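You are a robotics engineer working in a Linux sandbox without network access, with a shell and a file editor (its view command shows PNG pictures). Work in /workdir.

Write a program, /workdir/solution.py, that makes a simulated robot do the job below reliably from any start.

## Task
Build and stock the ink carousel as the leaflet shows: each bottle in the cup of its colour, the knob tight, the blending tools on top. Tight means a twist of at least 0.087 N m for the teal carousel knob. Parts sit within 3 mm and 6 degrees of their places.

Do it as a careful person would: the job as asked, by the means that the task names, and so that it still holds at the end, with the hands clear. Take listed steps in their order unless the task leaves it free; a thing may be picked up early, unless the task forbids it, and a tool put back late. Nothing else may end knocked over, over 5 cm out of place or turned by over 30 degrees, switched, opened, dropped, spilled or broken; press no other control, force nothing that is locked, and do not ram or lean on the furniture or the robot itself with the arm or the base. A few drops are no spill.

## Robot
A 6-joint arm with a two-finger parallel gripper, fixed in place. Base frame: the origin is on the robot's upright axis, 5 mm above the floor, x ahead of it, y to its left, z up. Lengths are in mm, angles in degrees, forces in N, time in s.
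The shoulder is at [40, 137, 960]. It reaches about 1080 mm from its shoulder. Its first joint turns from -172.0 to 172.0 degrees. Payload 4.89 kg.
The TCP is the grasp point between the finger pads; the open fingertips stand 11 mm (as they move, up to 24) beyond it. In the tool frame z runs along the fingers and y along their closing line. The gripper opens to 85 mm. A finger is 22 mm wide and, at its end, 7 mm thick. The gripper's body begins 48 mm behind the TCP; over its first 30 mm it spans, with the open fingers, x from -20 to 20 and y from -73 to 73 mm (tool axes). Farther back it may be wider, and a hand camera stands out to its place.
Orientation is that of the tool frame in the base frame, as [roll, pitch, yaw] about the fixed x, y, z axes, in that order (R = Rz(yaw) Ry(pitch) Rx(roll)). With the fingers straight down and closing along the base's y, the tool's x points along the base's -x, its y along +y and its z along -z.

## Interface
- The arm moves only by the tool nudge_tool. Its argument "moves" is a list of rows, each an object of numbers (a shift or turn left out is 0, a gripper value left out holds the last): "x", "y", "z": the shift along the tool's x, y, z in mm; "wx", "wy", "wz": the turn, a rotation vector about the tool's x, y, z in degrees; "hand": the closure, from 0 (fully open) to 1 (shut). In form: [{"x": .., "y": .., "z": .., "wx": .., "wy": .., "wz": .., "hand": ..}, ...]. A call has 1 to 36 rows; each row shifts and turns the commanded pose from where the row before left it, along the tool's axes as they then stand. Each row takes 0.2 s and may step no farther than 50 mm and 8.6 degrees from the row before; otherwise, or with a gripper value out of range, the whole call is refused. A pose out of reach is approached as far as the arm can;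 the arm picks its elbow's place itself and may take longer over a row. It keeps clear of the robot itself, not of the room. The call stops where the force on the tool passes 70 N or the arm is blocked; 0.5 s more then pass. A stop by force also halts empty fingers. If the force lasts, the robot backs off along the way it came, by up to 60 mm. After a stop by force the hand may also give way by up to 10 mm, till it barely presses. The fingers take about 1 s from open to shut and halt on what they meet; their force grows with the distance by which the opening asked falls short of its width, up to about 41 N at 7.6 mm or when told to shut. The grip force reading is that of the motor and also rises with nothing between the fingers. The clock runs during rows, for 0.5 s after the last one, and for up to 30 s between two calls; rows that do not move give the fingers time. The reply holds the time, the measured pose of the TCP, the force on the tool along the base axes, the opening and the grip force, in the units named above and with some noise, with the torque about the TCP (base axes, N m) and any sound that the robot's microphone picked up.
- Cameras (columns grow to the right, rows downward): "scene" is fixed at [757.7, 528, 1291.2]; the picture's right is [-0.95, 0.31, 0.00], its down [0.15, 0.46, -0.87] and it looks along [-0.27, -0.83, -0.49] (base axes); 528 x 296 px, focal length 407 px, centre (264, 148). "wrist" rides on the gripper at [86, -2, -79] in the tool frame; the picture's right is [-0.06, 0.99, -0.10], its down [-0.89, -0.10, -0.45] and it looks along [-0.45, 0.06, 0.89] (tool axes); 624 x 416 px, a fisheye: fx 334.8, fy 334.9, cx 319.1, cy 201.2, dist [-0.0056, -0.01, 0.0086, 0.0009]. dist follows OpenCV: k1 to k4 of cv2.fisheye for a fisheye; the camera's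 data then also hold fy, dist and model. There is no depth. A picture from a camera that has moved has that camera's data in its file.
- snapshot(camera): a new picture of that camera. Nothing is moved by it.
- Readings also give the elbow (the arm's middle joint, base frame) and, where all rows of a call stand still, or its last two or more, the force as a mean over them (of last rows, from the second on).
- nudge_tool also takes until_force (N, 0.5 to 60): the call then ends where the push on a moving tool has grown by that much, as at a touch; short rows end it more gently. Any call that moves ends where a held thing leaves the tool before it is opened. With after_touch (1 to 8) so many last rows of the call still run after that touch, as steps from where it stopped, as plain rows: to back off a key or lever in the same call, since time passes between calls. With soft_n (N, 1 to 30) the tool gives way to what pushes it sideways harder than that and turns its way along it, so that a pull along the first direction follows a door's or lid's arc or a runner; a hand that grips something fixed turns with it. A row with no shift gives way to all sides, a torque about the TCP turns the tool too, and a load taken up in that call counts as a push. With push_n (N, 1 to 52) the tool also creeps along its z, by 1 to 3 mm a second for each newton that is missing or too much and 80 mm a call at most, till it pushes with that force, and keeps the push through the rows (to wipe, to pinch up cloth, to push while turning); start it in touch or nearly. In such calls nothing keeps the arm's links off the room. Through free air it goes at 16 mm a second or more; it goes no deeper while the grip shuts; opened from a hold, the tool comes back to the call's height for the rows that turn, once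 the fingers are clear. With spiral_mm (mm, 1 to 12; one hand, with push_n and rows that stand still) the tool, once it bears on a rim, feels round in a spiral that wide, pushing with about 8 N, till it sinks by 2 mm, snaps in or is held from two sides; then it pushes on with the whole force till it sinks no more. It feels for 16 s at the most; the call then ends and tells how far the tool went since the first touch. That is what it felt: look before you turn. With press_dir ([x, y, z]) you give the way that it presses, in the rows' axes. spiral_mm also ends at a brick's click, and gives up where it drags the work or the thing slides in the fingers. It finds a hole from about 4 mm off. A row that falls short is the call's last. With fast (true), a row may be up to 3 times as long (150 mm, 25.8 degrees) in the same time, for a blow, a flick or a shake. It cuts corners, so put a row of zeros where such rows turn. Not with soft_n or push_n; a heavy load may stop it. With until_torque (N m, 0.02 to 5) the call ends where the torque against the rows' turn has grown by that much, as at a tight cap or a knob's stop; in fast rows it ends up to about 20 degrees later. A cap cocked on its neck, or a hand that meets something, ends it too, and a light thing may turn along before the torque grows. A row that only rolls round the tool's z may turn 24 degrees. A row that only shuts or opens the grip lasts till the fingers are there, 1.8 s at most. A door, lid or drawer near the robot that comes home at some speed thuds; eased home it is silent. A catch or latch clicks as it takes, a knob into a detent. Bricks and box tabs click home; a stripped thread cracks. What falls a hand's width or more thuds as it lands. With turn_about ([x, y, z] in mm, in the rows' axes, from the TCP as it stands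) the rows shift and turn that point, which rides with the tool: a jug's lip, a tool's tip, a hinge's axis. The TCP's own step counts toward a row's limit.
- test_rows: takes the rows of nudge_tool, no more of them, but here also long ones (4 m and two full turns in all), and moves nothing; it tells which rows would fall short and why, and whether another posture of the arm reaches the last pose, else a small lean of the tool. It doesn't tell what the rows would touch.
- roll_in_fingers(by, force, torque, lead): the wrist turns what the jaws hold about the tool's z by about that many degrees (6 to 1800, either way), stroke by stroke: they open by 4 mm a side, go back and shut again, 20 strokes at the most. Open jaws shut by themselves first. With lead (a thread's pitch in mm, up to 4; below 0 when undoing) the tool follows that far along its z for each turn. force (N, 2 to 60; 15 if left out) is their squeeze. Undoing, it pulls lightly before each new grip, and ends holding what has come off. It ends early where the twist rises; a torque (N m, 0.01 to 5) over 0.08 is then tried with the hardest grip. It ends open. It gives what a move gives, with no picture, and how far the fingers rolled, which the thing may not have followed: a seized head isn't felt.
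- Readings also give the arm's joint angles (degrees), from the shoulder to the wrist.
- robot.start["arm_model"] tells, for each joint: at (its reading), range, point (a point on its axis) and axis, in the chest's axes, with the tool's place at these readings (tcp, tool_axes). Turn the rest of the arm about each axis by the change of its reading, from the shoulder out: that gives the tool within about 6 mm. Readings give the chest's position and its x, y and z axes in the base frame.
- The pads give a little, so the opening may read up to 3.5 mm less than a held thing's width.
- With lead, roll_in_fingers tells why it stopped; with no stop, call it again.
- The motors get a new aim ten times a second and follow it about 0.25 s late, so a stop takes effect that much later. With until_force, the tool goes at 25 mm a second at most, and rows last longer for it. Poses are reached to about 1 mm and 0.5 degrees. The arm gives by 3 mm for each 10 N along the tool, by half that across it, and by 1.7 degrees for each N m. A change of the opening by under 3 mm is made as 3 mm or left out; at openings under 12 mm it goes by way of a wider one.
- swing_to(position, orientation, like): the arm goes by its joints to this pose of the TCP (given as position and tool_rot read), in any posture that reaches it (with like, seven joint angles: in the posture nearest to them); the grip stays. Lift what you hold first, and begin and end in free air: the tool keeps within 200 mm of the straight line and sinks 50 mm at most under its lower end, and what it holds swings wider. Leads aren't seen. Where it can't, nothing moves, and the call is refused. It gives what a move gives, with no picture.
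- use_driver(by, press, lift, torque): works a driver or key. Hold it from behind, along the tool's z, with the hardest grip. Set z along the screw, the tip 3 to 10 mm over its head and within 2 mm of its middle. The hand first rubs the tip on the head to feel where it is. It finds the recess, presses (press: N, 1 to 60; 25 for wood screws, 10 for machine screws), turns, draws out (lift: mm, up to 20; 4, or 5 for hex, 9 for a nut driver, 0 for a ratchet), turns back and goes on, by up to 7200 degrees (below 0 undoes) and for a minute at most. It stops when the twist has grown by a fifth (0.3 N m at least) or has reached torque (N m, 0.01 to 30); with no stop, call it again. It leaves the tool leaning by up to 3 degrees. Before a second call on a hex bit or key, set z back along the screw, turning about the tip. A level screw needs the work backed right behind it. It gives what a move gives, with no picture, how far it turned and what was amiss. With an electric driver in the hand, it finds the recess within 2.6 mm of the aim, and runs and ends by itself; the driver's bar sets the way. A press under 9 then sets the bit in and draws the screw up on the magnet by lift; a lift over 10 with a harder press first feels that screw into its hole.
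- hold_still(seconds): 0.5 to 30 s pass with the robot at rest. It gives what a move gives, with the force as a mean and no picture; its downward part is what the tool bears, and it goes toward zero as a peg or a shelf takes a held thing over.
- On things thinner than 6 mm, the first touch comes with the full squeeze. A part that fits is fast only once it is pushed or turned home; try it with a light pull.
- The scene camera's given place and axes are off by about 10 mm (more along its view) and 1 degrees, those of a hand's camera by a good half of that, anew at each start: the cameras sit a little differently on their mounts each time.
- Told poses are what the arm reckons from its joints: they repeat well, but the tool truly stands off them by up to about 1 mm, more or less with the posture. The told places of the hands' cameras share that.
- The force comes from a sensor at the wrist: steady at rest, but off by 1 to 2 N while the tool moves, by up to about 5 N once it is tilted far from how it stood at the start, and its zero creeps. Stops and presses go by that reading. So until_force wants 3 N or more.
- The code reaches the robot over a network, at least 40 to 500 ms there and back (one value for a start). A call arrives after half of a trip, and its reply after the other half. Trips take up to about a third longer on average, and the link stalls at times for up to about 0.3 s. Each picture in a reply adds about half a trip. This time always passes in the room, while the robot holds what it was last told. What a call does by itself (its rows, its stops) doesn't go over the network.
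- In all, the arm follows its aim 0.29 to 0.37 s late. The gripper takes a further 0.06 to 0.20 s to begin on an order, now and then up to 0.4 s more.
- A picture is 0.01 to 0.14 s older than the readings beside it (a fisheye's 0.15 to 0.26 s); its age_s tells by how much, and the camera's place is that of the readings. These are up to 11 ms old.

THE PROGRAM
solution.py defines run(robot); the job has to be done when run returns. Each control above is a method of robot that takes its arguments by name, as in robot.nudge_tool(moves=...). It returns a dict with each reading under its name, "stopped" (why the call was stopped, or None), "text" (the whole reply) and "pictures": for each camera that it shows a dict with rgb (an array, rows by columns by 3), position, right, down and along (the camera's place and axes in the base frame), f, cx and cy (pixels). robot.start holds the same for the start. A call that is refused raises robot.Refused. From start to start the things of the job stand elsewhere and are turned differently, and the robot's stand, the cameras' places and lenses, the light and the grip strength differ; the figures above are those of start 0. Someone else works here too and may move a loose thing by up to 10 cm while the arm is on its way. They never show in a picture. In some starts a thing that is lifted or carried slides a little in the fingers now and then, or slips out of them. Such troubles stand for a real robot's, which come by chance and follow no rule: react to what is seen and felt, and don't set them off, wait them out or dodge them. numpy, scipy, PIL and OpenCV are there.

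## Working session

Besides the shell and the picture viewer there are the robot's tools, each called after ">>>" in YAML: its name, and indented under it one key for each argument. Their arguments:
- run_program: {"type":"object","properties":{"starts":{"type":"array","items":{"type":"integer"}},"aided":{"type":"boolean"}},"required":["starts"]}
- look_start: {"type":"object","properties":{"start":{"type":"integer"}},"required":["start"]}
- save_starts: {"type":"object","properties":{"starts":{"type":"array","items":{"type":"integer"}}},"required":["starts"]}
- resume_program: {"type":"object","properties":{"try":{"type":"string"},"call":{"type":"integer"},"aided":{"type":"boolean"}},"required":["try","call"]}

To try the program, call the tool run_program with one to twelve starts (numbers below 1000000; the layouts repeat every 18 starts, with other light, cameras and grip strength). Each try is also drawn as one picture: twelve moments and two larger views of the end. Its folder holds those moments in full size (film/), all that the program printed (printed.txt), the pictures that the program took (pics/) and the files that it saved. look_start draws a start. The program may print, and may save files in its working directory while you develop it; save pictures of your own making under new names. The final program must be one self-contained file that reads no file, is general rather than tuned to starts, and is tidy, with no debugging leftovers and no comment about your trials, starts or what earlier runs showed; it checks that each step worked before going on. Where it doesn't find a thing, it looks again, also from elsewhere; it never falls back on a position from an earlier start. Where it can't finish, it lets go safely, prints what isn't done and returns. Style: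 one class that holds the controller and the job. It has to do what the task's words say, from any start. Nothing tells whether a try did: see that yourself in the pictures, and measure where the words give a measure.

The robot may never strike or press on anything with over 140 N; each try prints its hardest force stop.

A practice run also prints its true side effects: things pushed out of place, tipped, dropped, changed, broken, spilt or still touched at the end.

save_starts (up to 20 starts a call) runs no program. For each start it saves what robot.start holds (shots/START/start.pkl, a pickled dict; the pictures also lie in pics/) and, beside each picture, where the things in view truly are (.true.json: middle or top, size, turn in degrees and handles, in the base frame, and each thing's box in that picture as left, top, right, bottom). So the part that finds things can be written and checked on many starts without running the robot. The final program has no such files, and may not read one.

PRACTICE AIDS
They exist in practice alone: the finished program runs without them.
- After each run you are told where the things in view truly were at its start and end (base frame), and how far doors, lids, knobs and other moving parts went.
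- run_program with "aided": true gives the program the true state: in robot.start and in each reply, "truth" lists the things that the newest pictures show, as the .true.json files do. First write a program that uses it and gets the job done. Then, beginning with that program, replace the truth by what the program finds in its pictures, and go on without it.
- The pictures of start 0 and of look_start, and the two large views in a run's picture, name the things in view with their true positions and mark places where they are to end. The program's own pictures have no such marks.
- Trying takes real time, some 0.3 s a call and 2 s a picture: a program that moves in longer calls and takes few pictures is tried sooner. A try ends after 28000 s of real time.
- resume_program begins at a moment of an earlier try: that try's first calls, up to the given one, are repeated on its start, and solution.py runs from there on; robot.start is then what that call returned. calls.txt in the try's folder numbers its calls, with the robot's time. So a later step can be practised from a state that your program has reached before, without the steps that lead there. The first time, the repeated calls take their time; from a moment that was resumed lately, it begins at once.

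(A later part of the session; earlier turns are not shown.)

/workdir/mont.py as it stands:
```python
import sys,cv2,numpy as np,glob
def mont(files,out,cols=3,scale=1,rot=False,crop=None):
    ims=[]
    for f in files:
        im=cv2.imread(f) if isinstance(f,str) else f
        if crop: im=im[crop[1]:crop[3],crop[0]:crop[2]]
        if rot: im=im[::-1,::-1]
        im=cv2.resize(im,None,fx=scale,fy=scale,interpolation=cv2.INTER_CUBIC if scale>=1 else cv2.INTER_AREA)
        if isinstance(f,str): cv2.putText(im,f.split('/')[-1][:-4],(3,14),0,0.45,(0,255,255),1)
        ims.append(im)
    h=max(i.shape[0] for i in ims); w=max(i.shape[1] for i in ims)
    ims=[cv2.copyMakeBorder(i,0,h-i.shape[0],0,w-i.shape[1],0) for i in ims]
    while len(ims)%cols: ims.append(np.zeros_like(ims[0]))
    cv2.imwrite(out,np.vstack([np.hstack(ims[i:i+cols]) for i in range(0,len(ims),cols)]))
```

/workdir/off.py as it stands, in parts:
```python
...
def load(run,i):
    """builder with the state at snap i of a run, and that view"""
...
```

View /workdir/v/a.png

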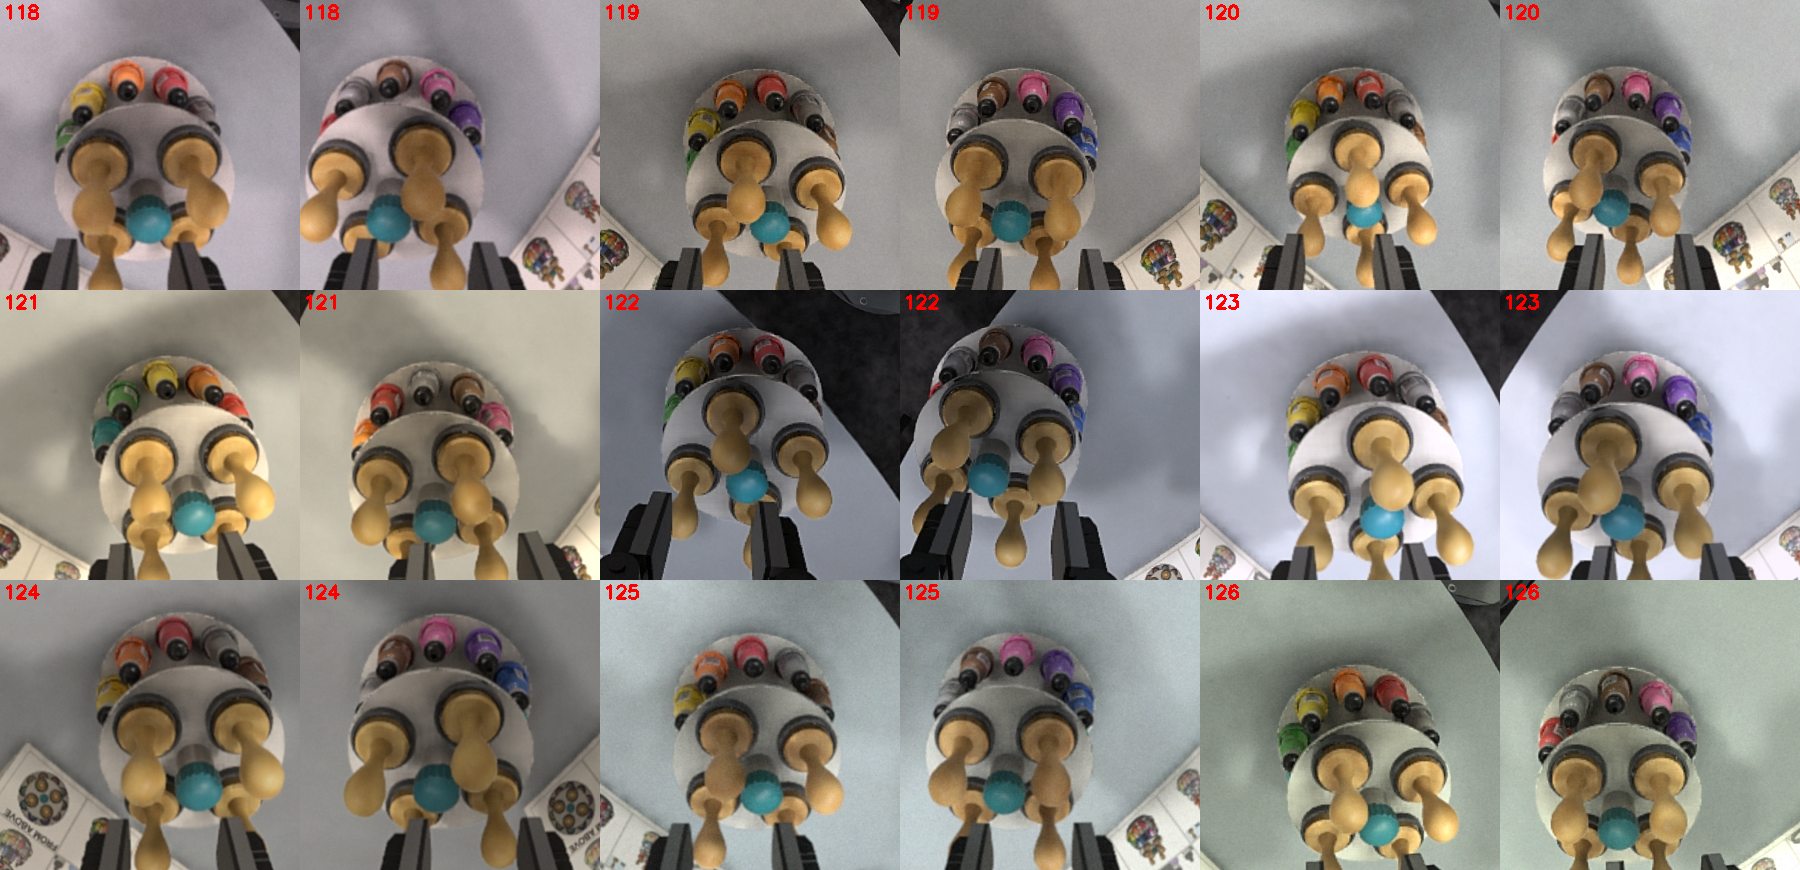

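```bash
cd /workdir && cat > extra.py <<'E'
import sys,glob,json,cv2,numpy as np
from mont import mont
ims=[]
for d in sorted(glob.glob('runs/%s_start*'%sys.argv[1])):
    F=sorted(glob.glob(d+'/pics/*wrist*.png'),key=lambda f:int(f.split('/')[-1].split('_')[0]))
    P=np.array([json.load(open(f[:-3]+'json'))['position'] for f in F])
    r=np.hypot(P[:,0],P[:,1]); a=np.degrees(np.arctan2(P[:,1],P[:,0]))
    T=[i for i in range(13,len(P)-2) if np.ptp(r[i:i+3])<4 and np.ptp(P[i:i+3,2])<4 and 3<a[i+2]-a[i+1]<18 and 0<=a[i+1]-a[i]<18]
    end=P[-2]
    X=[i for i in T if np.linalg.norm((P[i+1]-end)[:2])>8]
    print(d[-3:],len(F),T,X)
    for i in X:
        if len(sys.argv)>2 and d[-3:] not in sys.argv[2:]: continue
        for k in (i-5,i-4,i-3,i-2,i-1,i+1):
            im=cv2.resize(cv2.imread(F[k]),(312,208),interpolation=cv2.INTER_AREA); cv2.putText(im,'%s/%d'%(d[-3:],k),(3,16),0,.5,(0,0,255),2); ims.append(im)
if ims: mont(ims,'v/a.png',6)
E
python extra.py 029
```

```text
118 140 [] []
119 140 [98, 137] []
120 167 [] []
121 140 [] []
122 159 [102] []
123 157 [106, 154] []
124 145 [] []
125 141 [] []
126 141 [] []
```

View /workdir/v/a.png

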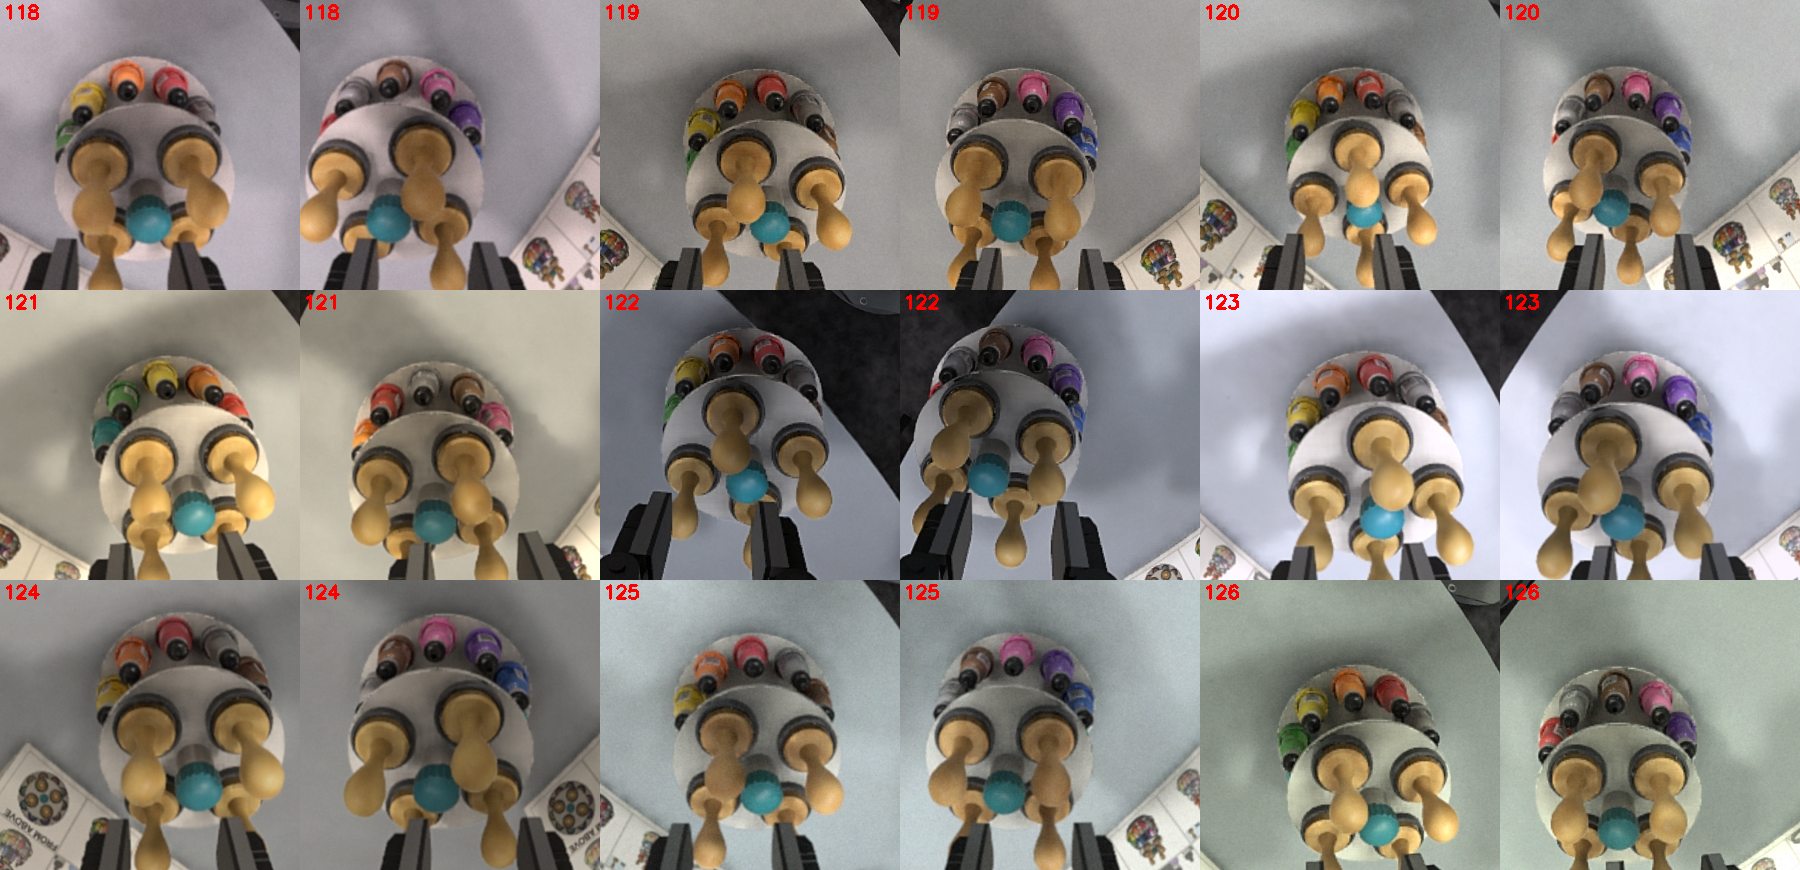

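```bash
cd /workdir && cat > extra.py <<'E'
import sys,glob,json,cv2,re,numpy as np
from mont import mont
def pics(d): return sorted(glob.glob(d+'/pics/*wrist*.png'),key=lambda f:int(f.split('/')[-1].split('_')[0]))
def show(run,spec,out='v/b.png'):
    ims=[]
    for s,ks in spec:
        F=pics('runs/%s_start%d'%(run,s))
        for k in ks:
            im=cv2.resize(cv2.imread(F[k]),(312,208),interpolation=cv2.INTER_AREA); cv2.putText(im,'%s/%d'%(s,k),(3,16),0,.5,(0,0,255),2); ims.append(im)
    mont(ims,out,6)
if __name__=='__main__':
  for d in sorted(glob.glob('runs/%s_start*'%sys.argv[1])):
    F=pics(d); P=np.array([json.load(open(f[:-3]+'json'))['position'] for f in F])
    C=[l.split()[-1] for l in open(d+'/calls.txt')]
    look=[False]+['test_rows' in C[i-2:i] or C[i-3:i]==['test_rows','nudge_tool','nudge_tool'] for i,c in enumerate(C) if c=='snapshot']
    s=''.join('L' if l else 'g' if p[2]<965 else 'h' for l,p in zip(look,P))
    odd=re.sub(r'L[gh]g[gh][gh]L',lambda m:' '*6,' '*13+s[13:])
    print(d[-3:],len(F),[(m.start(),m.group()) for m in re.finditer(r'\S+',odd)])
E
python extra.py 029
```

```text
118 140 [(13, 'L'), (98, 'LLL'), (137, 'LLL')]
119 140 [(13, 'L'), (98, 'LLL'), (137, 'LLL')]
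120 167 [(13, 'L'), (80, 'LgggLLLLLgghLLLLLLLL'), (118, 'LgghhhLLLL'), (164, 'LLL')]
121 140 [(13, 'L'), (98, 'LLL'), (137, 'LLL')]
122 159 [(13, 'L'), (20, 'LgghhggL'), (94, 'LgghhhhLLLL'), (111, 'LgLLLLL'), (136, 'LgghLLLL'), (156, 'LLL')]
123 157 [(13, 'L'), (86, 'LgghhhLLgLLLLL'), (106, 'LLL'), (115, 'LL'), (123, 'LgghhhL'), (154, 'LLL')]
124 145 [(13, 'LLLLL'), (24, 'LgghhgL'), (103, 'LLL'), (142, 'LLL')]
125 141 [(13, 'L'), (98, 'LLLLgghhhL'), (138, 'LLL')]
126 141 [(13, 'L'), (92, 'LgghhhLLLL'), (138, 'LLL')]
```

```bash
cd /workdir && python - <<'E'
from extra import show
show('029',[(120,[81,82,83,86,89,90]),(120,[91,92,93,95,97,99]),(122,[111,112,113,115,138,139]),(122,[140,141,142,143,144,145]),(123,[93,94,95,97,115,116]),(124,[13,14,15,17,26,29])])
E
```

```text
(no output)
```

View /workdir/v/b.png

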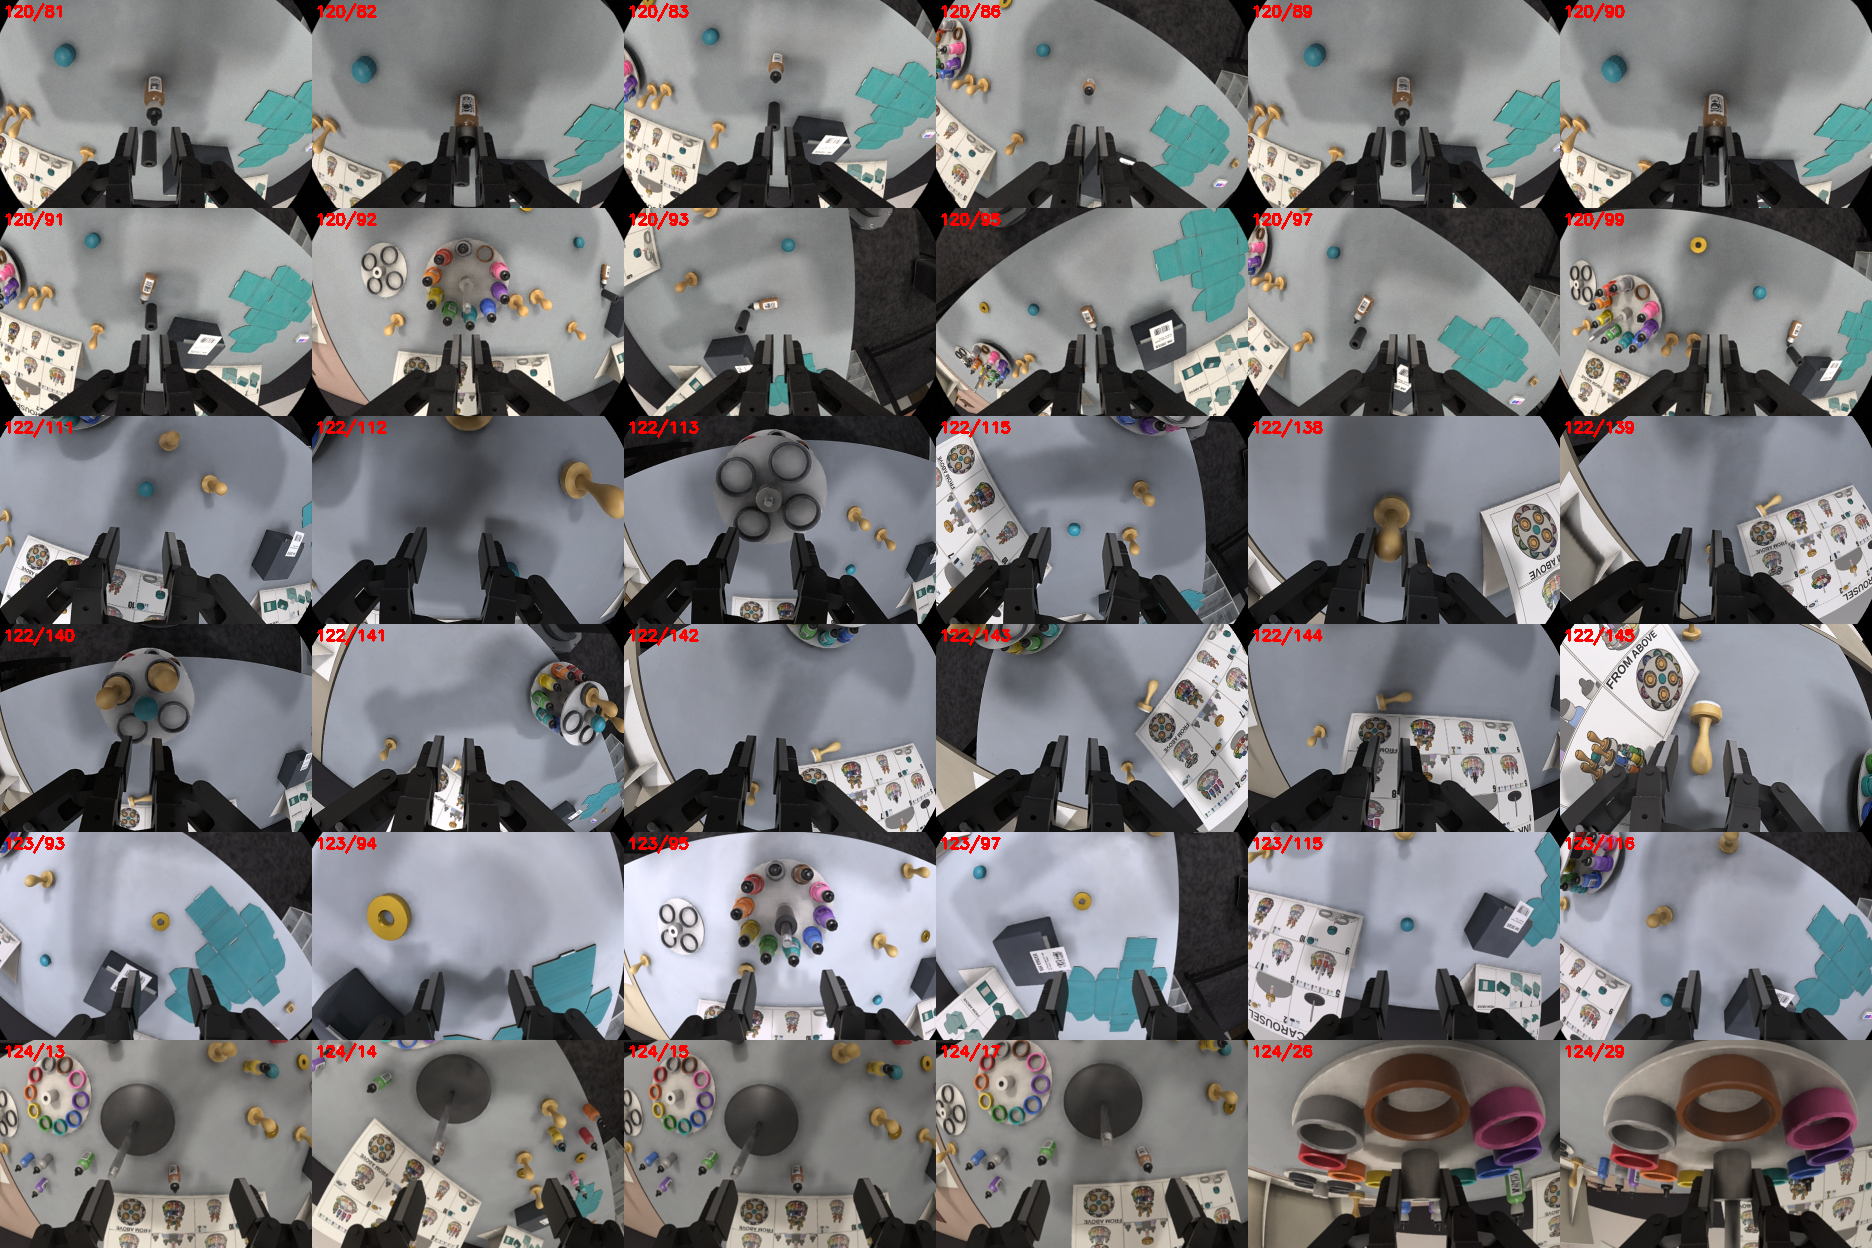

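```bash
cd /workdir && md5sum solution.py
```

```text
8baafbe713333d0c8c769ecc4a2cc03e  solution.py
```

>>> run_program:
  starts: [127,128,129,130,131,132,133,134,135]

```text
start 127: the program ran to its end; ended at 1278 s after 729 calls; force stops 0; side effects: none; picture: runs/030_start127/film.png
truly, at the start (base frame, mm): carousel foot middle [511.0, -488.0, 832.0], turned -131.0 degrees; large carousel tray middle [145.0, -703.0, 766.0], turned -114.0 degrees; black spacer tube middle [224.0, -802.0, 778.0], turned 14.0 degrees; small carousel tray middle [281.0, -596.0, 762.0], turned -110.0 degrees; brass glide ring middle [536.0, -164.0, 752.0], turned -30.0 degrees; brass glide ring middle [456.0, -312.0, 752.0], turned -137.0 degrees; sealed red ink bottle middle [648.0, -66.0, 783.0], turned 2.0 degrees; sealed orange ink bottle middle [716.0, -444.0, 783.0], turned -66.0 degrees; sealed yellow ink bottle middle [546.0, -221.0, 783.0], turned 167.0 degrees; sealed green ink bottle middle [483.0, -256.0, 783.0], turned -179.0 degrees; sealed teal ink bottle middle [598.0, -280.0, 783.0], turned 25.0 degrees; sealed blue ink bottle middle [318.0, -765.0, 783.0], turned 147.0 degrees; sealed purple ink bottle middle [638.0, -562.0, 783.0], turned 39.0 degrees; sealed pink ink bottle middle [369.0, -381.0, 783.0], turned 44.0 degrees; sealed brown ink bottle middle [286.0, -805.0, 783.0], turned 146.0 degrees; sealed grey ink bottle middle [752.0, -66.0, 783.0], turned 66.0 degrees
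truly, at the end (base frame, mm): carousel foot middle [512.0, -489.0, 832.0], turned -132.0 degrees; large carousel tray middle [512.0, -490.0, 790.0], turned -90.0 degrees; black spacer tube middle [512.0, -489.0, 837.0], turned 40.0 degrees; small carousel tray middle [512.0, -490.0, 890.0], turned -94.0 degrees; sealed red ink bottle middle [448.0, -490.0, 812.0], turned -34.0 degrees; sealed orange ink bottle middle [461.0, -527.0, 812.0], turned -36.0 degrees; sealed yellow ink bottle middle [493.0, -550.0, 812.0], turned 59.0 degrees; sealed green ink bottle middle [532.0, -550.0, 812.0], turned 117.0 degrees; sealed teal ink bottle middle [564.0, -527.0, 812.0], turned -9.0 degrees; sealed blue ink bottle middle [576.0, -489.0, 812.0], turned 173.0 degrees; sealed purple ink bottle middle [564.0, -452.0, 812.0], turned 77.0 degrees; sealed pink ink bottle middle [532.0, -429.0, 812.0], turned 52.0 degrees; sealed brown ink bottle middle [492.0, -428.0, 812.0], turned -134.0 degrees; sealed grey ink bottle middle [460.0, -452.0, 812.0], turned 11.0 degrees; wooden blending tool middle [539.0, -520.0, 918.0], turned 84.0 degrees; wooden blending tool middle [486.0, -459.0, 918.0], turned 83.0 degrees
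The knob is tight at 0.25 N m.
The carousel is built and stocked.

start 128: the program ran to its end; ended at 1282 s after 748 calls; force stops 0; side effects: none; picture: runs/030_start128/film.png
truly, at the start (base frame, mm): carousel foot middle [353.0, -559.0, 826.0], turned -132.0 degrees; large carousel tray middle [-10.0, -736.0, 761.0], turned -121.0 degrees; black spacer tube middle [451.0, -683.0, 774.0], turned 48.0 degrees; small carousel tray middle [156.0, -701.0, 757.0], turned -50.0 degrees; brass glide ring middle [390.0, -402.0, 748.0], turned 53.0 degrees; brass glide ring middle [499.0, -457.0, 748.0], turned 134.0 degrees; sealed red ink bottle middle [441.0, -342.0, 778.0], turned -12.0 degrees; sealed orange ink bottle middle [166.0, -507.0, 778.0], turned 152.0 degrees; sealed yellow ink bottle middle [147.0, -867.0, 778.0], turned 42.0 degrees; sealed green ink bottle middle [672.0, -281.0, 778.0], turned 22.0 degrees; sealed teal ink bottle middle [605.0, -500.0, 778.0], turned 22.0 degrees; sealed blue ink bottle middle [664.0, -466.0, 778.0], turned -142.0 degrees; sealed purple ink bottle middle [635.0, -640.0, 778.0], turned -78.0 degrees; sealed pink ink bottle middle [475.0, -529.0, 778.0], turned 96.0 degrees; sealed brown ink bottle middle [351.0, -771.0, 778.0], turned -142.0 degrees; sealed grey ink bottle middle [-11.0, -879.0, 778.0], turned 151.0 degrees
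truly, at the end (base frame, mm): carousel foot middle [353.0, -560.0, 826.0], turned -132.0 degrees; large carousel tray middle [353.0, -560.0, 785.0], turned -88.0 degrees; black spacer tube middle [353.0, -559.0, 831.0], turned 47.0 degrees; small carousel tray middle [353.0, -560.0, 882.0], turned -33.0 degrees; sealed red ink bottle middle [291.0, -562.0, 807.0], turned -7.0 degrees; sealed orange ink bottle middle [304.0, -598.0, 807.0], turned -130.0 degrees; sealed green ink bottle middle [374.0, -618.0, 807.0], turned -47.0 degrees; sealed teal ink bottle middle [405.0, -595.0, 807.0], turned 6.0 degrees; sealed blue ink bottle middle [416.0, -558.0, 807.0], turned -149.0 degrees; sealed purple ink bottle middle [403.0, -522.0, 807.0], turned -38.0 degrees; sealed pink ink bottle middle [371.0, -500.0, 807.0], turned 89.0 degrees; sealed brown ink bottle middle [333.0, -501.0, 807.0], turned 157.0 degrees; sealed grey ink bottle middle [302.0, -524.0, 807.0], turned 173.0 degrees; wooden blending tool middle [315.0, -568.0, 910.0], turned 103.0 degrees; wooden blending tool middle [362.0, -598.0, 910.0], turned -16.0 degrees; wooden blending tool middle [392.0, -551.0, 910.0], turned -83.0 degrees
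The knob is tight at 0.43 N m.
The carousel is built and stocked.

start 129: the program ran to its end; ended at 7 s after 36 calls; force stops 0; side effects: none; picture: runs/030_start129/film.png
truly, at the start (base frame, mm): carousel foot middle [209.0, -607.0, 831.0], turned -151.0 degrees; large carousel tray middle [-15.0, -639.0, 765.0], turned -151.0 degrees; black spacer tube middle [392.0, -680.0, 777.0], turned 3.0 degrees; small carousel tray middle [-165.0, -736.0, 761.0], turned 137.0 degrees; brass glide ring middle [342.0, -345.0, 752.0], turned -60.0 degrees; brass glide ring middle [561.0, -494.0, 752.0], turned -61.0 degrees; sealed red ink bottle middle [365.0, -593.0, 782.0], turned -65.0 degrees; sealed orange ink bottle middle [37.0, -787.0, 782.0], turned -166.0 degrees; sealed yellow ink bottle middle [69.0, -952.0, 782.0], turned 167.0 degrees; sealed green ink bottle middle [274.0, -695.0, 782.0], turned 36.0 degrees; sealed teal ink bottle middle [250.0, -742.0, 782.0], turned -40.0 degrees; sealed blue ink bottle middle [484.0, -312.0, 782.0], turned -75.0 degrees; sealed purple ink bottle middle [104.0, -477.0, 782.0], turned -163.0 degrees; sealed pink ink bottle middle [146.0, -780.0, 782.0], turned 61.0 degrees; sealed brown ink bottle middle [374.0, -409.0, 782.0], turned 145.0 degrees; sealed grey ink bottle middle [193.0, -408.0, 782.0], turned -14.0 degrees
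truly, at the end (base frame, mm): carousel foot middle [209.0, -607.0, 831.0], turned -151.0 degrees; large carousel tray middle [-15.0, -639.0, 765.0], turned -151.0 degrees; black spacer tube middle [392.0, -680.0, 777.0], turned 3.0 degrees; small carousel tray middle [-165.0, -736.0, 761.0], turned 137.0 degrees; brass glide ring middle [342.0, -345.0, 752.0], turned -60.0 degrees; brass glide ring middle [561.0, -494.0, 752.0], turned -61.0 degrees; sealed red ink bottle middle [365.0, -593.0, 782.0], turned -65.0 degrees; sealed orange ink bottle middle [37.0, -787.0, 782.0], turned -166.0 degrees; sealed yellow ink bottle middle [69.0, -952.0, 782.0], turned 167.0 degrees; sealed green ink bottle middle [274.0, -695.0, 782.0], turned 36.0 degrees; sealed teal ink bottle middle [250.0, -742.0, 782.0], turned -40.0 degrees; sealed blue ink bottle middle [484.0, -312.0, 782.0], turned -75.0 degrees; sealed purple ink bottle middle [104.0, -477.0, 782.0], turned -163.0 degrees; sealed pink ink bottle middle [146.0, -780.0, 782.0], turned 61.0 degrees; sealed brown ink bottle middle [374.0, -409.0, 782.0], turned 145.0 degrees; sealed grey ink bottle middle [193.0, -408.0, 782.0], turned -14.0 degrees
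Stopped: the pictures show too little to calibrate the camera
Not done: nothing has been built.

start 130: the program ran to its end; ended at 1457 s after 838 calls; force stops 0; side effects: none; picture: runs/030_start130/film.png
truly, at the start (base frame, mm): carousel foot middle [563.0, -390.0, 833.0], turned -135.0 degrees; large carousel tray middle [388.0, -548.0, 766.0], turned -98.0 degrees; black spacer tube middle [515.0, -678.0, 779.0], turned 137.0 degrees; small carousel tray middle [198.0, -672.0, 762.0], turned -56.0 degrees; brass glide ring middle [688.0, -179.0, 752.0], turned -87.0 degrees; brass glide ring middle [470.0, -315.0, 752.0], turned -112.0 degrees; sealed red ink bottle middle [340.0, -677.0, 784.0], turned -81.0 degrees; sealed orange ink bottle middle [569.0, -172.0, 784.0], turned -114.0 degrees; sealed yellow ink bottle middle [606.0, -590.0, 784.0], turned 63.0 degrees; sealed green ink bottle middle [659.0, -230.0, 784.0], turned 86.0 degrees; sealed teal ink bottle middle [751.0, -103.0, 784.0], turned -46.0 degrees; sealed blue ink bottle middle [434.0, -679.0, 784.0], turned 88.0 degrees; sealed purple ink bottle middle [695.0, -381.0, 784.0], turned 104.0 degrees; sealed pink ink bottle middle [665.0, -311.0, 784.0], turned 52.0 degrees; sealed brown ink bottle middle [398.0, -864.0, 784.0], turned 110.0 degrees; sealed grey ink bottle middle [529.0, -626.0, 784.0], turned -153.0 degrees
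truly, at the end (base frame, mm): carousel foot middle [564.0, -390.0, 833.0], turned -136.0 degrees; large carousel tray middle [564.0, -390.0, 790.0], turned -81.0 degrees; black spacer tube middle [564.0, -390.0, 839.0], turned 144.0 degrees; small carousel tray middle [564.0, -390.0, 893.0], turned -20.0 degrees; sealed red ink bottle middle [500.0, -401.0, 813.0], turned -44.0 degrees; sealed orange ink bottle middle [519.0, -436.0, 813.0], turned -86.0 degrees; sealed green ink bottle middle [595.0, -448.0, 813.0], turned 23.0 degrees; sealed teal ink bottle middle [623.0, -419.0, 813.0], turned -90.0 degrees; sealed blue ink bottle middle [629.0, -379.0, 813.0], turned 117.0 degrees; sealed purple ink bottle middle [610.0, -344.0, 813.0], turned 140.0 degrees; sealed pink ink bottle middle [575.0, -325.0, 813.0], turned 42.0 degrees; sealed brown ink bottle middle [535.0, -332.0, 813.0], turned -158.0 degrees; sealed grey ink bottle middle [506.0, -361.0, 813.0], turned -152.0 degrees; wooden blending tool middle [547.0, -353.0, 921.0], turned 28.0 degrees; wooden blending tool middle [527.0, -407.0, 921.0], turned 49.0 degrees; wooden blending tool middle [582.0, -428.0, 921.0], turned -155.0 degrees
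The knob is tight at 0.26 N m.
The carousel is built and stocked.

start 131: the program ran to its end; ended at 1324 s after 752 calls; force stops 0; side effects: none; picture: runs/030_start131/film.png
truly, at the start (base frame, mm): carousel foot middle [503.0, -434.0, 825.0], turned -150.0 degrees; large carousel tray middle [127.0, -687.0, 759.0], turned -152.0 degrees; black spacer tube middle [383.0, -327.0, 772.0], turned -52.0 degrees; small carousel tray middle [280.0, -633.0, 755.0], turned -141.0 degrees; brass glide ring middle [795.0, -244.0, 746.0], turned -94.0 degrees; brass glide ring middle [353.0, -387.0, 746.0], turned -73.0 degrees; sealed red ink bottle middle [169.0, -849.0, 777.0], turned 50.0 degrees; sealed orange ink bottle middle [485.0, -289.0, 777.0], turned 18.0 degrees; sealed yellow ink bottle middle [724.0, -425.0, 777.0], turned 149.0 degrees; sealed green ink bottle middle [456.0, -651.0, 777.0], turned 62.0 degrees; sealed teal ink bottle middle [638.0, -553.0, 777.0], turned -148.0 degrees; sealed blue ink bottle middle [598.0, -406.0, 777.0], turned -36.0 degrees; sealed purple ink bottle middle [590.0, -319.0, 777.0], turned 158.0 degrees; sealed pink ink bottle middle [685.0, -289.0, 777.0], turned -68.0 degrees; sealed brown ink bottle middle [728.0, -308.0, 777.0], turned -112.0 degrees; sealed grey ink bottle middle [450.0, -706.0, 777.0], turned 32.0 degrees
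truly, at the end (base frame, mm): carousel foot middle [503.0, -434.0, 825.0], turned -150.0 degrees; large carousel tray middle [503.0, -434.0, 783.0], turned -107.0 degrees; black spacer tube middle [503.0, -435.0, 831.0], turned -32.0 degrees; small carousel tray middle [503.0, -434.0, 884.0], turned -116.0 degrees; sealed red ink bottle middle [442.0, -415.0, 806.0], turned 77.0 degrees; sealed orange ink bottle middle [443.0, -455.0, 806.0], turned 28.0 degrees; sealed yellow ink bottle middle [466.0, -487.0, 806.0], turned -164.0 degrees; sealed green ink bottle middle [505.0, -498.0, 806.0], turned 10.0 degrees; sealed blue ink bottle middle [565.0, -452.0, 806.0], turned -38.0 degrees; sealed purple ink bottle middle [563.0, -413.0, 806.0], turned 166.0 degrees; sealed pink ink bottle middle [539.0, -381.0, 806.0], turned -103.0 degrees; sealed brown ink bottle middle [502.0, -370.0, 806.0], turned -92.0 degrees; sealed grey ink bottle middle [464.0, -382.0, 806.0], turned 16.0 degrees; wooden blending tool middle [465.0, -447.0, 912.0], turned 151.0 degrees; wooden blending tool middle [517.0, -473.0, 912.0], turned -63.0 degrees; wooden blending tool middle [543.0, -421.0, 912.0], turned -170.0 degrees
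The knob is tight at 0.37 N m.
The carousel is built and stocked.

start 132: the program ran to its end; ended at 1543 s after 928 calls; force stops 0; side effects: none; picture: runs/030_start132/film.png
truly, at the start (base frame, mm): carousel foot middle [555.0, -466.0, 818.0], turned -117.0 degrees; large carousel tray middle [352.0, -565.0, 751.0], turned -94.0 degrees; black spacer tube middle [386.0, -391.0, 764.0], turned -97.0 degrees; small carousel tray middle [286.0, -755.0, 747.0], turned -24.0 degrees; brass glide ring middle [650.0, -523.0, 738.0], turned -135.0 degrees; brass glide ring middle [574.0, -200.0, 738.0], turned 34.0 degrees; sealed red ink bottle middle [642.0, -158.0, 769.0], turned 3.0 degrees; sealed orange ink bottle middle [600.0, -360.0, 769.0], turned 140.0 degrees; sealed yellow ink bottle middle [495.0, -698.0, 769.0], turned 47.0 degrees; sealed green ink bottle middle [844.0, -317.0, 769.0], turned 52.0 degrees; sealed teal ink bottle middle [665.0, -344.0, 769.0], turned 95.0 degrees; sealed blue ink bottle middle [903.0, -370.0, 769.0], turned -8.0 degrees; sealed purple ink bottle middle [454.0, -348.0, 769.0], turned 49.0 degrees; sealed pink ink bottle middle [456.0, -711.0, 769.0], turned 133.0 degrees; sealed brown ink bottle middle [408.0, -882.0, 769.0], turned 55.0 degrees; sealed grey ink bottle middle [609.0, -566.0, 769.0], turned -91.0 degrees
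truly, at the end (base frame, mm): carousel foot middle [556.0, -466.0, 818.0], turned -117.0 degrees; large carousel tray middle [556.0, -466.0, 776.0], turned -79.0 degrees; black spacer tube middle [556.0, -466.0, 823.0], turned -88.0 degrees; small carousel tray middle [556.0, -466.0, 876.0], turned 6.0 degrees; sealed red ink bottle middle [494.0, -479.0, 798.0], turned -13.0 degrees; sealed orange ink bottle middle [514.0, -513.0, 798.0], turned -142.0 degrees; sealed green ink bottle middle [588.0, -522.0, 798.0], turned -20.0 degrees; sealed teal ink bottle middle [614.0, -492.0, 798.0], turned 78.0 degrees; sealed blue ink bottle middle [619.0, -454.0, 798.0], turned -75.0 degrees; sealed purple ink bottle middle [601.0, -419.0, 798.0], turned 69.0 degrees; sealed pink ink bottle middle [564.0, -403.0, 798.0], turned 142.0 degrees; sealed brown ink bottle middle [525.0, -410.0, 798.0], turned 147.0 degrees; sealed grey ink bottle middle [499.0, -440.0, 798.0], turned -105.0 degrees; wooden blending tool middle [530.0, -498.0, 904.0], turned 98.0 degrees; wooden blending tool middle [524.0, -440.0, 904.0], turned 175.0 degrees; wooden blending tool middle [582.0, -434.0, 904.0], turned -101.0 degrees
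The knob is tight at 0.47 N m.
The carousel is built and stocked.

start 133: the program ran to its end; ended at 1442 s after 773 calls; force stops 0; side effects: none; picture: runs/030_start133/film.png
truly, at the start (base frame, mm): carousel foot middle [375.0, -582.0, 830.0], turned -134.0 degrees; large carousel tray middle [11.0, -774.0, 764.0], turned -128.0 degrees; black spacer tube middle [414.0, -673.0, 777.0], turned 161.0 degrees; small carousel tray middle [162.0, -625.0, 760.0], turned -128.0 degrees; brass glide ring middle [584.0, -439.0, 751.0], turned 154.0 degrees; brass glide ring middle [281.0, -436.0, 751.0], turned -119.0 degrees; sealed red ink bottle middle [187.0, -928.0, 782.0], turned -64.0 degrees; sealed orange ink bottle middle [643.0, -567.0, 782.0], turned 67.0 degrees; sealed yellow ink bottle middle [611.0, -602.0, 782.0], turned 26.0 degrees; sealed green ink bottle middle [580.0, -313.0, 782.0], turned 119.0 degrees; sealed teal ink bottle middle [469.0, -459.0, 782.0], turned 57.0 degrees; sealed blue ink bottle middle [790.0, -317.0, 782.0], turned -64.0 degrees; sealed purple ink bottle middle [571.0, -365.0, 782.0], turned 101.0 degrees; sealed pink ink bottle middle [313.0, -512.0, 782.0], turned 174.0 degrees; sealed brown ink bottle middle [360.0, -717.0, 782.0], turned 61.0 degrees; sealed grey ink bottle middle [687.0, -500.0, 782.0], turned -59.0 degrees
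truly, at the end (base frame, mm): carousel foot middle [374.0, -582.0, 830.0], turned -133.0 degrees; large carousel tray middle [373.0, -582.0, 788.0], turned -32.0 degrees; black spacer tube middle [373.0, -582.0, 836.0], turned -177.0 degrees; small carousel tray middle [374.0, -583.0, 888.0], turned -109.0 degrees; sealed red ink bottle middle [340.0, -636.0, 811.0], turned 12.0 degrees; sealed orange ink bottle middle [378.0, -645.0, 811.0], turned -3.0 degrees; sealed yellow ink bottle middle [415.0, -631.0, 811.0], turned -7.0 degrees; sealed green ink bottle middle [435.0, -597.0, 811.0], turned 98.0 degrees; sealed teal ink bottle middle [432.0, -558.0, 811.0], turned 89.0 degrees; sealed blue ink bottle middle [407.0, -528.0, 811.0], turned -23.0 degrees; sealed purple ink bottle middle [369.0, -519.0, 811.0], turned 24.0 degrees; sealed pink ink bottle middle [332.0, -533.0, 811.0], turned 178.0 degrees; sealed brown ink bottle middle [312.0, -567.0, 811.0], turned 55.0 degrees; sealed grey ink bottle middle [315.0, -606.0, 811.0], turned -47.0 degrees; wooden blending tool middle [338.0, -600.0, 916.0], turned -141.0 degrees; wooden blending tool middle [392.0, -620.0, 916.0], turned 153.0 degrees
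The knob is tight at 0.24 N m.
The carousel is built and stocked.

start 134: the program ran to its end; ended at 1326 s after 718 calls; force stops 0; side effects: none; picture: runs/030_start134/film.png
truly, at the start (base frame, mm): carousel foot middle [636.0, -437.0, 819.0], turned -134.0 degrees; large carousel tray middle [343.0, -672.0, 751.0], turned -91.0 degrees; black spacer tube middle [404.0, -784.0, 764.0], turned -48.0 degrees; small carousel tray middle [481.0, -574.0, 747.0], turned -130.0 degrees; brass glide ring middle [789.0, -39.0, 738.0], turned -16.0 degrees; brass glide ring middle [913.0, -163.0, 738.0], turned -108.0 degrees; sealed red ink bottle middle [749.0, -283.0, 769.0], turned 121.0 degrees; sealed orange ink bottle middle [639.0, -60.0, 769.0], turned -165.0 degrees; sealed yellow ink bottle middle [599.0, -78.0, 769.0], turned 25.0 degrees; sealed green ink bottle middle [902.0, -223.0, 769.0], turned -24.0 degrees; sealed teal ink bottle middle [570.0, -690.0, 769.0], turned 39.0 degrees; sealed blue ink bottle middle [825.0, -377.0, 769.0], turned 166.0 degrees; sealed purple ink bottle middle [685.0, 15.0, 769.0], turned -45.0 degrees; sealed pink ink bottle middle [772.0, -324.0, 769.0], turned -135.0 degrees; sealed brown ink bottle middle [527.0, -895.0, 769.0], turned 96.0 degrees; sealed grey ink bottle middle [679.0, -176.0, 769.0], turned 65.0 degrees
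truly, at the end (base frame, mm): carousel foot middle [636.0, -437.0, 819.0], turned -134.0 degrees; large carousel tray middle [636.0, -437.0, 776.0], turned -56.0 degrees; black spacer tube middle [636.0, -437.0, 825.0], turned -20.0 degrees; small carousel tray middle [636.0, -437.0, 878.0], turned -112.0 degrees; sealed red ink bottle middle [581.0, -473.0, 799.0], turned 137.0 degrees; sealed orange ink bottle middle [613.0, -498.0, 799.0], turned -132.0 degrees; sealed yellow ink bottle middle [654.0, -500.0, 799.0], turned -65.0 degrees; sealed green ink bottle middle [688.0, -476.0, 799.0], turned -70.0 degrees; sealed teal ink bottle middle [701.0, -438.0, 799.0], turned 57.0 degrees; sealed blue ink bottle middle [690.0, -399.0, 799.0], turned -177.0 degrees; sealed purple ink bottle middle [658.0, -374.0, 799.0], turned -20.0 degrees; sealed pink ink bottle middle [618.0, -373.0, 799.0], turned -147.0 degrees; sealed brown ink bottle middle [583.0, -396.0, 799.0], turned 51.0 degrees; sealed grey ink bottle middle [570.0, -434.0, 799.0], turned 46.0 degrees; wooden blending tool middle [620.0, -398.0, 907.0], turned -3.0 degrees; wooden blending tool middle [652.0, -476.0, 907.0], turned 92.0 degrees
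The knob is tight at 0.23 N m.
The carousel is built and stocked.

start 135: the program ran to its end; ended at 1495 s after 824 calls; force stops 0; side effects: none; picture: runs/030_start135/film.png
truly, at the start (base frame, mm): carousel foot middle [355.0, -672.0, 828.0], turned -131.0 degrees; large carousel tray middle [174.0, -743.0, 763.0], turned -118.0 degrees; black spacer tube middle [247.0, -842.0, 775.0], turned -96.0 degrees; small carousel tray middle [37.0, -863.0, 759.0], turned 124.0 degrees; brass glide ring middle [584.0, -255.0, 750.0], turned 156.0 degrees; brass glide ring middle [558.0, -440.0, 750.0], turned -43.0 degrees; sealed red ink bottle middle [372.0, -902.0, 780.0], turned -65.0 degrees; sealed orange ink bottle middle [103.0, -982.0, 780.0], turned -98.0 degrees; sealed yellow ink bottle middle [177.0, -910.0, 780.0], turned 38.0 degrees; sealed green ink bottle middle [292.0, -802.0, 780.0], turned -27.0 degrees; sealed teal ink bottle middle [565.0, -384.0, 780.0], turned -122.0 degrees; sealed blue ink bottle middle [371.0, -798.0, 780.0], turned 158.0 degrees; sealed purple ink bottle middle [206.0, -979.0, 780.0], turned -117.0 degrees; sealed pink ink bottle middle [668.0, -543.0, 780.0], turned 52.0 degrees; sealed brown ink bottle middle [719.0, -430.0, 780.0], turned 36.0 degrees; sealed grey ink bottle middle [571.0, -509.0, 780.0], turned 5.0 degrees
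truly, at the end (base frame, mm): carousel foot middle [354.0, -673.0, 828.0], turned -127.0 degrees; large carousel tray middle [354.0, -674.0, 787.0], turned -105.0 degrees; black spacer tube middle [354.0, -673.0, 834.0], turned -83.0 degrees; small carousel tray middle [354.0, -673.0, 886.0], turned 151.0 degrees; sealed red ink bottle middle [293.0, -657.0, 809.0], turned -60.0 degrees; sealed orange ink bottle middle [295.0, -696.0, 809.0], turned -69.0 degrees; sealed green ink bottle middle [358.0, -737.0, 809.0], turned -71.0 degrees; sealed teal ink bottle middle [394.0, -723.0, 809.0], turned -163.0 degrees; sealed blue ink bottle middle [416.0, -690.0, 809.0], turned 170.0 degrees; sealed purple ink bottle middle [414.0, -651.0, 809.0], turned -97.0 degrees; sealed pink ink bottle middle [389.0, -621.0, 809.0], turned 33.0 degrees; sealed brown ink bottle middle [352.0, -610.0, 809.0], turned 64.0 degrees; sealed grey ink bottle middle [314.0, -624.0, 809.0], turned -42.0 degrees; wooden blending tool middle [343.0, -634.0, 913.0], turned -175.0 degrees; wooden blending tool middle [316.0, -683.0, 913.0], turned 162.0 degrees; wooden blending tool middle [394.0, -662.0, 913.0], turned 84.0 degrees
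The knob is tight at 0.29 N m.
The carousel is built and stocked.
```

```bash
cd /workdir; cut -d' ' -f4- runs/030_start129/calls.txt | sort | uniq -c; cat runs/030_start129/pics/000_wrist.json; echo; python extra.py 030; cp solution.py final_v5.py; ls shots
```

```text
     36 test_rows
{"position": [-302.3, -510.7, 1256.4], "right": [-0.0144, 0.9994, -0.0326], "down": [0.9283, 0.0256, 0.3711], "along": [0.3717, -0.0249, -0.928], "f": 303.0, "cx": 304.2, "cy": 211.0, "fy": 303.0, "dist": [0.0145, -0.0192, 0.0051, 0.0009], "model": "fisheye", "age_s": 0.208}
127 141 [(13, 'LLgghggL'), (99, 'LLL'), (138, 'LLL')]
128 146 [(13, 'LLgLLLL'), (104, 'LLL'), (143, 'LLL')]
129 1 []
130 155 [(13, 'L'), (20, 'LgLLLLLLgghhggggL'), (97, 'LgghhhhL'), (111, 'LLLLgghhhLLgghhhL'), (152, 'LLL')]
131 146 [(13, 'L'), (20, 'L'), (27, 'gghgL'), (104, 'LLL'), (143, 'LLL')]
132 176 [(13, 'L'), (26, 'LgghLLLLLLLL'), (50, 'LgghLLLLLLLL'), (134, 'LLL'), (173, 'LLL')]
133 157 [(13, 'LLgghggLL'), (34, 'gghhLLLLL'), (115, 'LLL'), (154, 'LLL')]
134 142 [(13, 'LLgggggL'), (99, 'LLL'), (138, 'LLLL')]
135 158 [(13, 'L'), (74, 'LgghLLLLLLLL'), (116, 'LLL'), (155, 'LLL')]
0
1
10
11
12
13
14
15
16
17
18
19
2
20
21
22
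26
29
3
30
34
36
37
38
39
4
40
5
54
55
6
7
8
9
```

>>> look_start:
  start: 129

```text
clock: 0.0
position: [-220.8, -515.8, 1179.7]
tool_rot: [-179.8, -0.3, -179.9]
force: [0.0, 0.0, 0.0]
torque: [0.0, 0.0, 0.0]
grip_width: 85.2
grasp_force: 0.0
joint angles: [-131.7, 51.1, 0.0, 8.9, 240.4, -90.1, 48.2]
elbow: [-155.0, -252.1, 1227.1]
chest position: [-0.2, -0.0, 959.9]
chest axes: [[1.0, 0.0002, 0.0], [-0.0002, 1.0, 0.0], [0.0, 0.0, 1.0]]
pictures: runs/031_start129/pics/000_scene.png, runs/031_start129/pics/000_wrist.png
```

>>> save_starts:
  starts: [129,111]

```text
shots/129: start.pkl, pics/000_scene.true.json, pics/000_wrist.true.json
shots/111: start.pkl, pics/000_scene.true.json, pics/000_wrist.true.json
```

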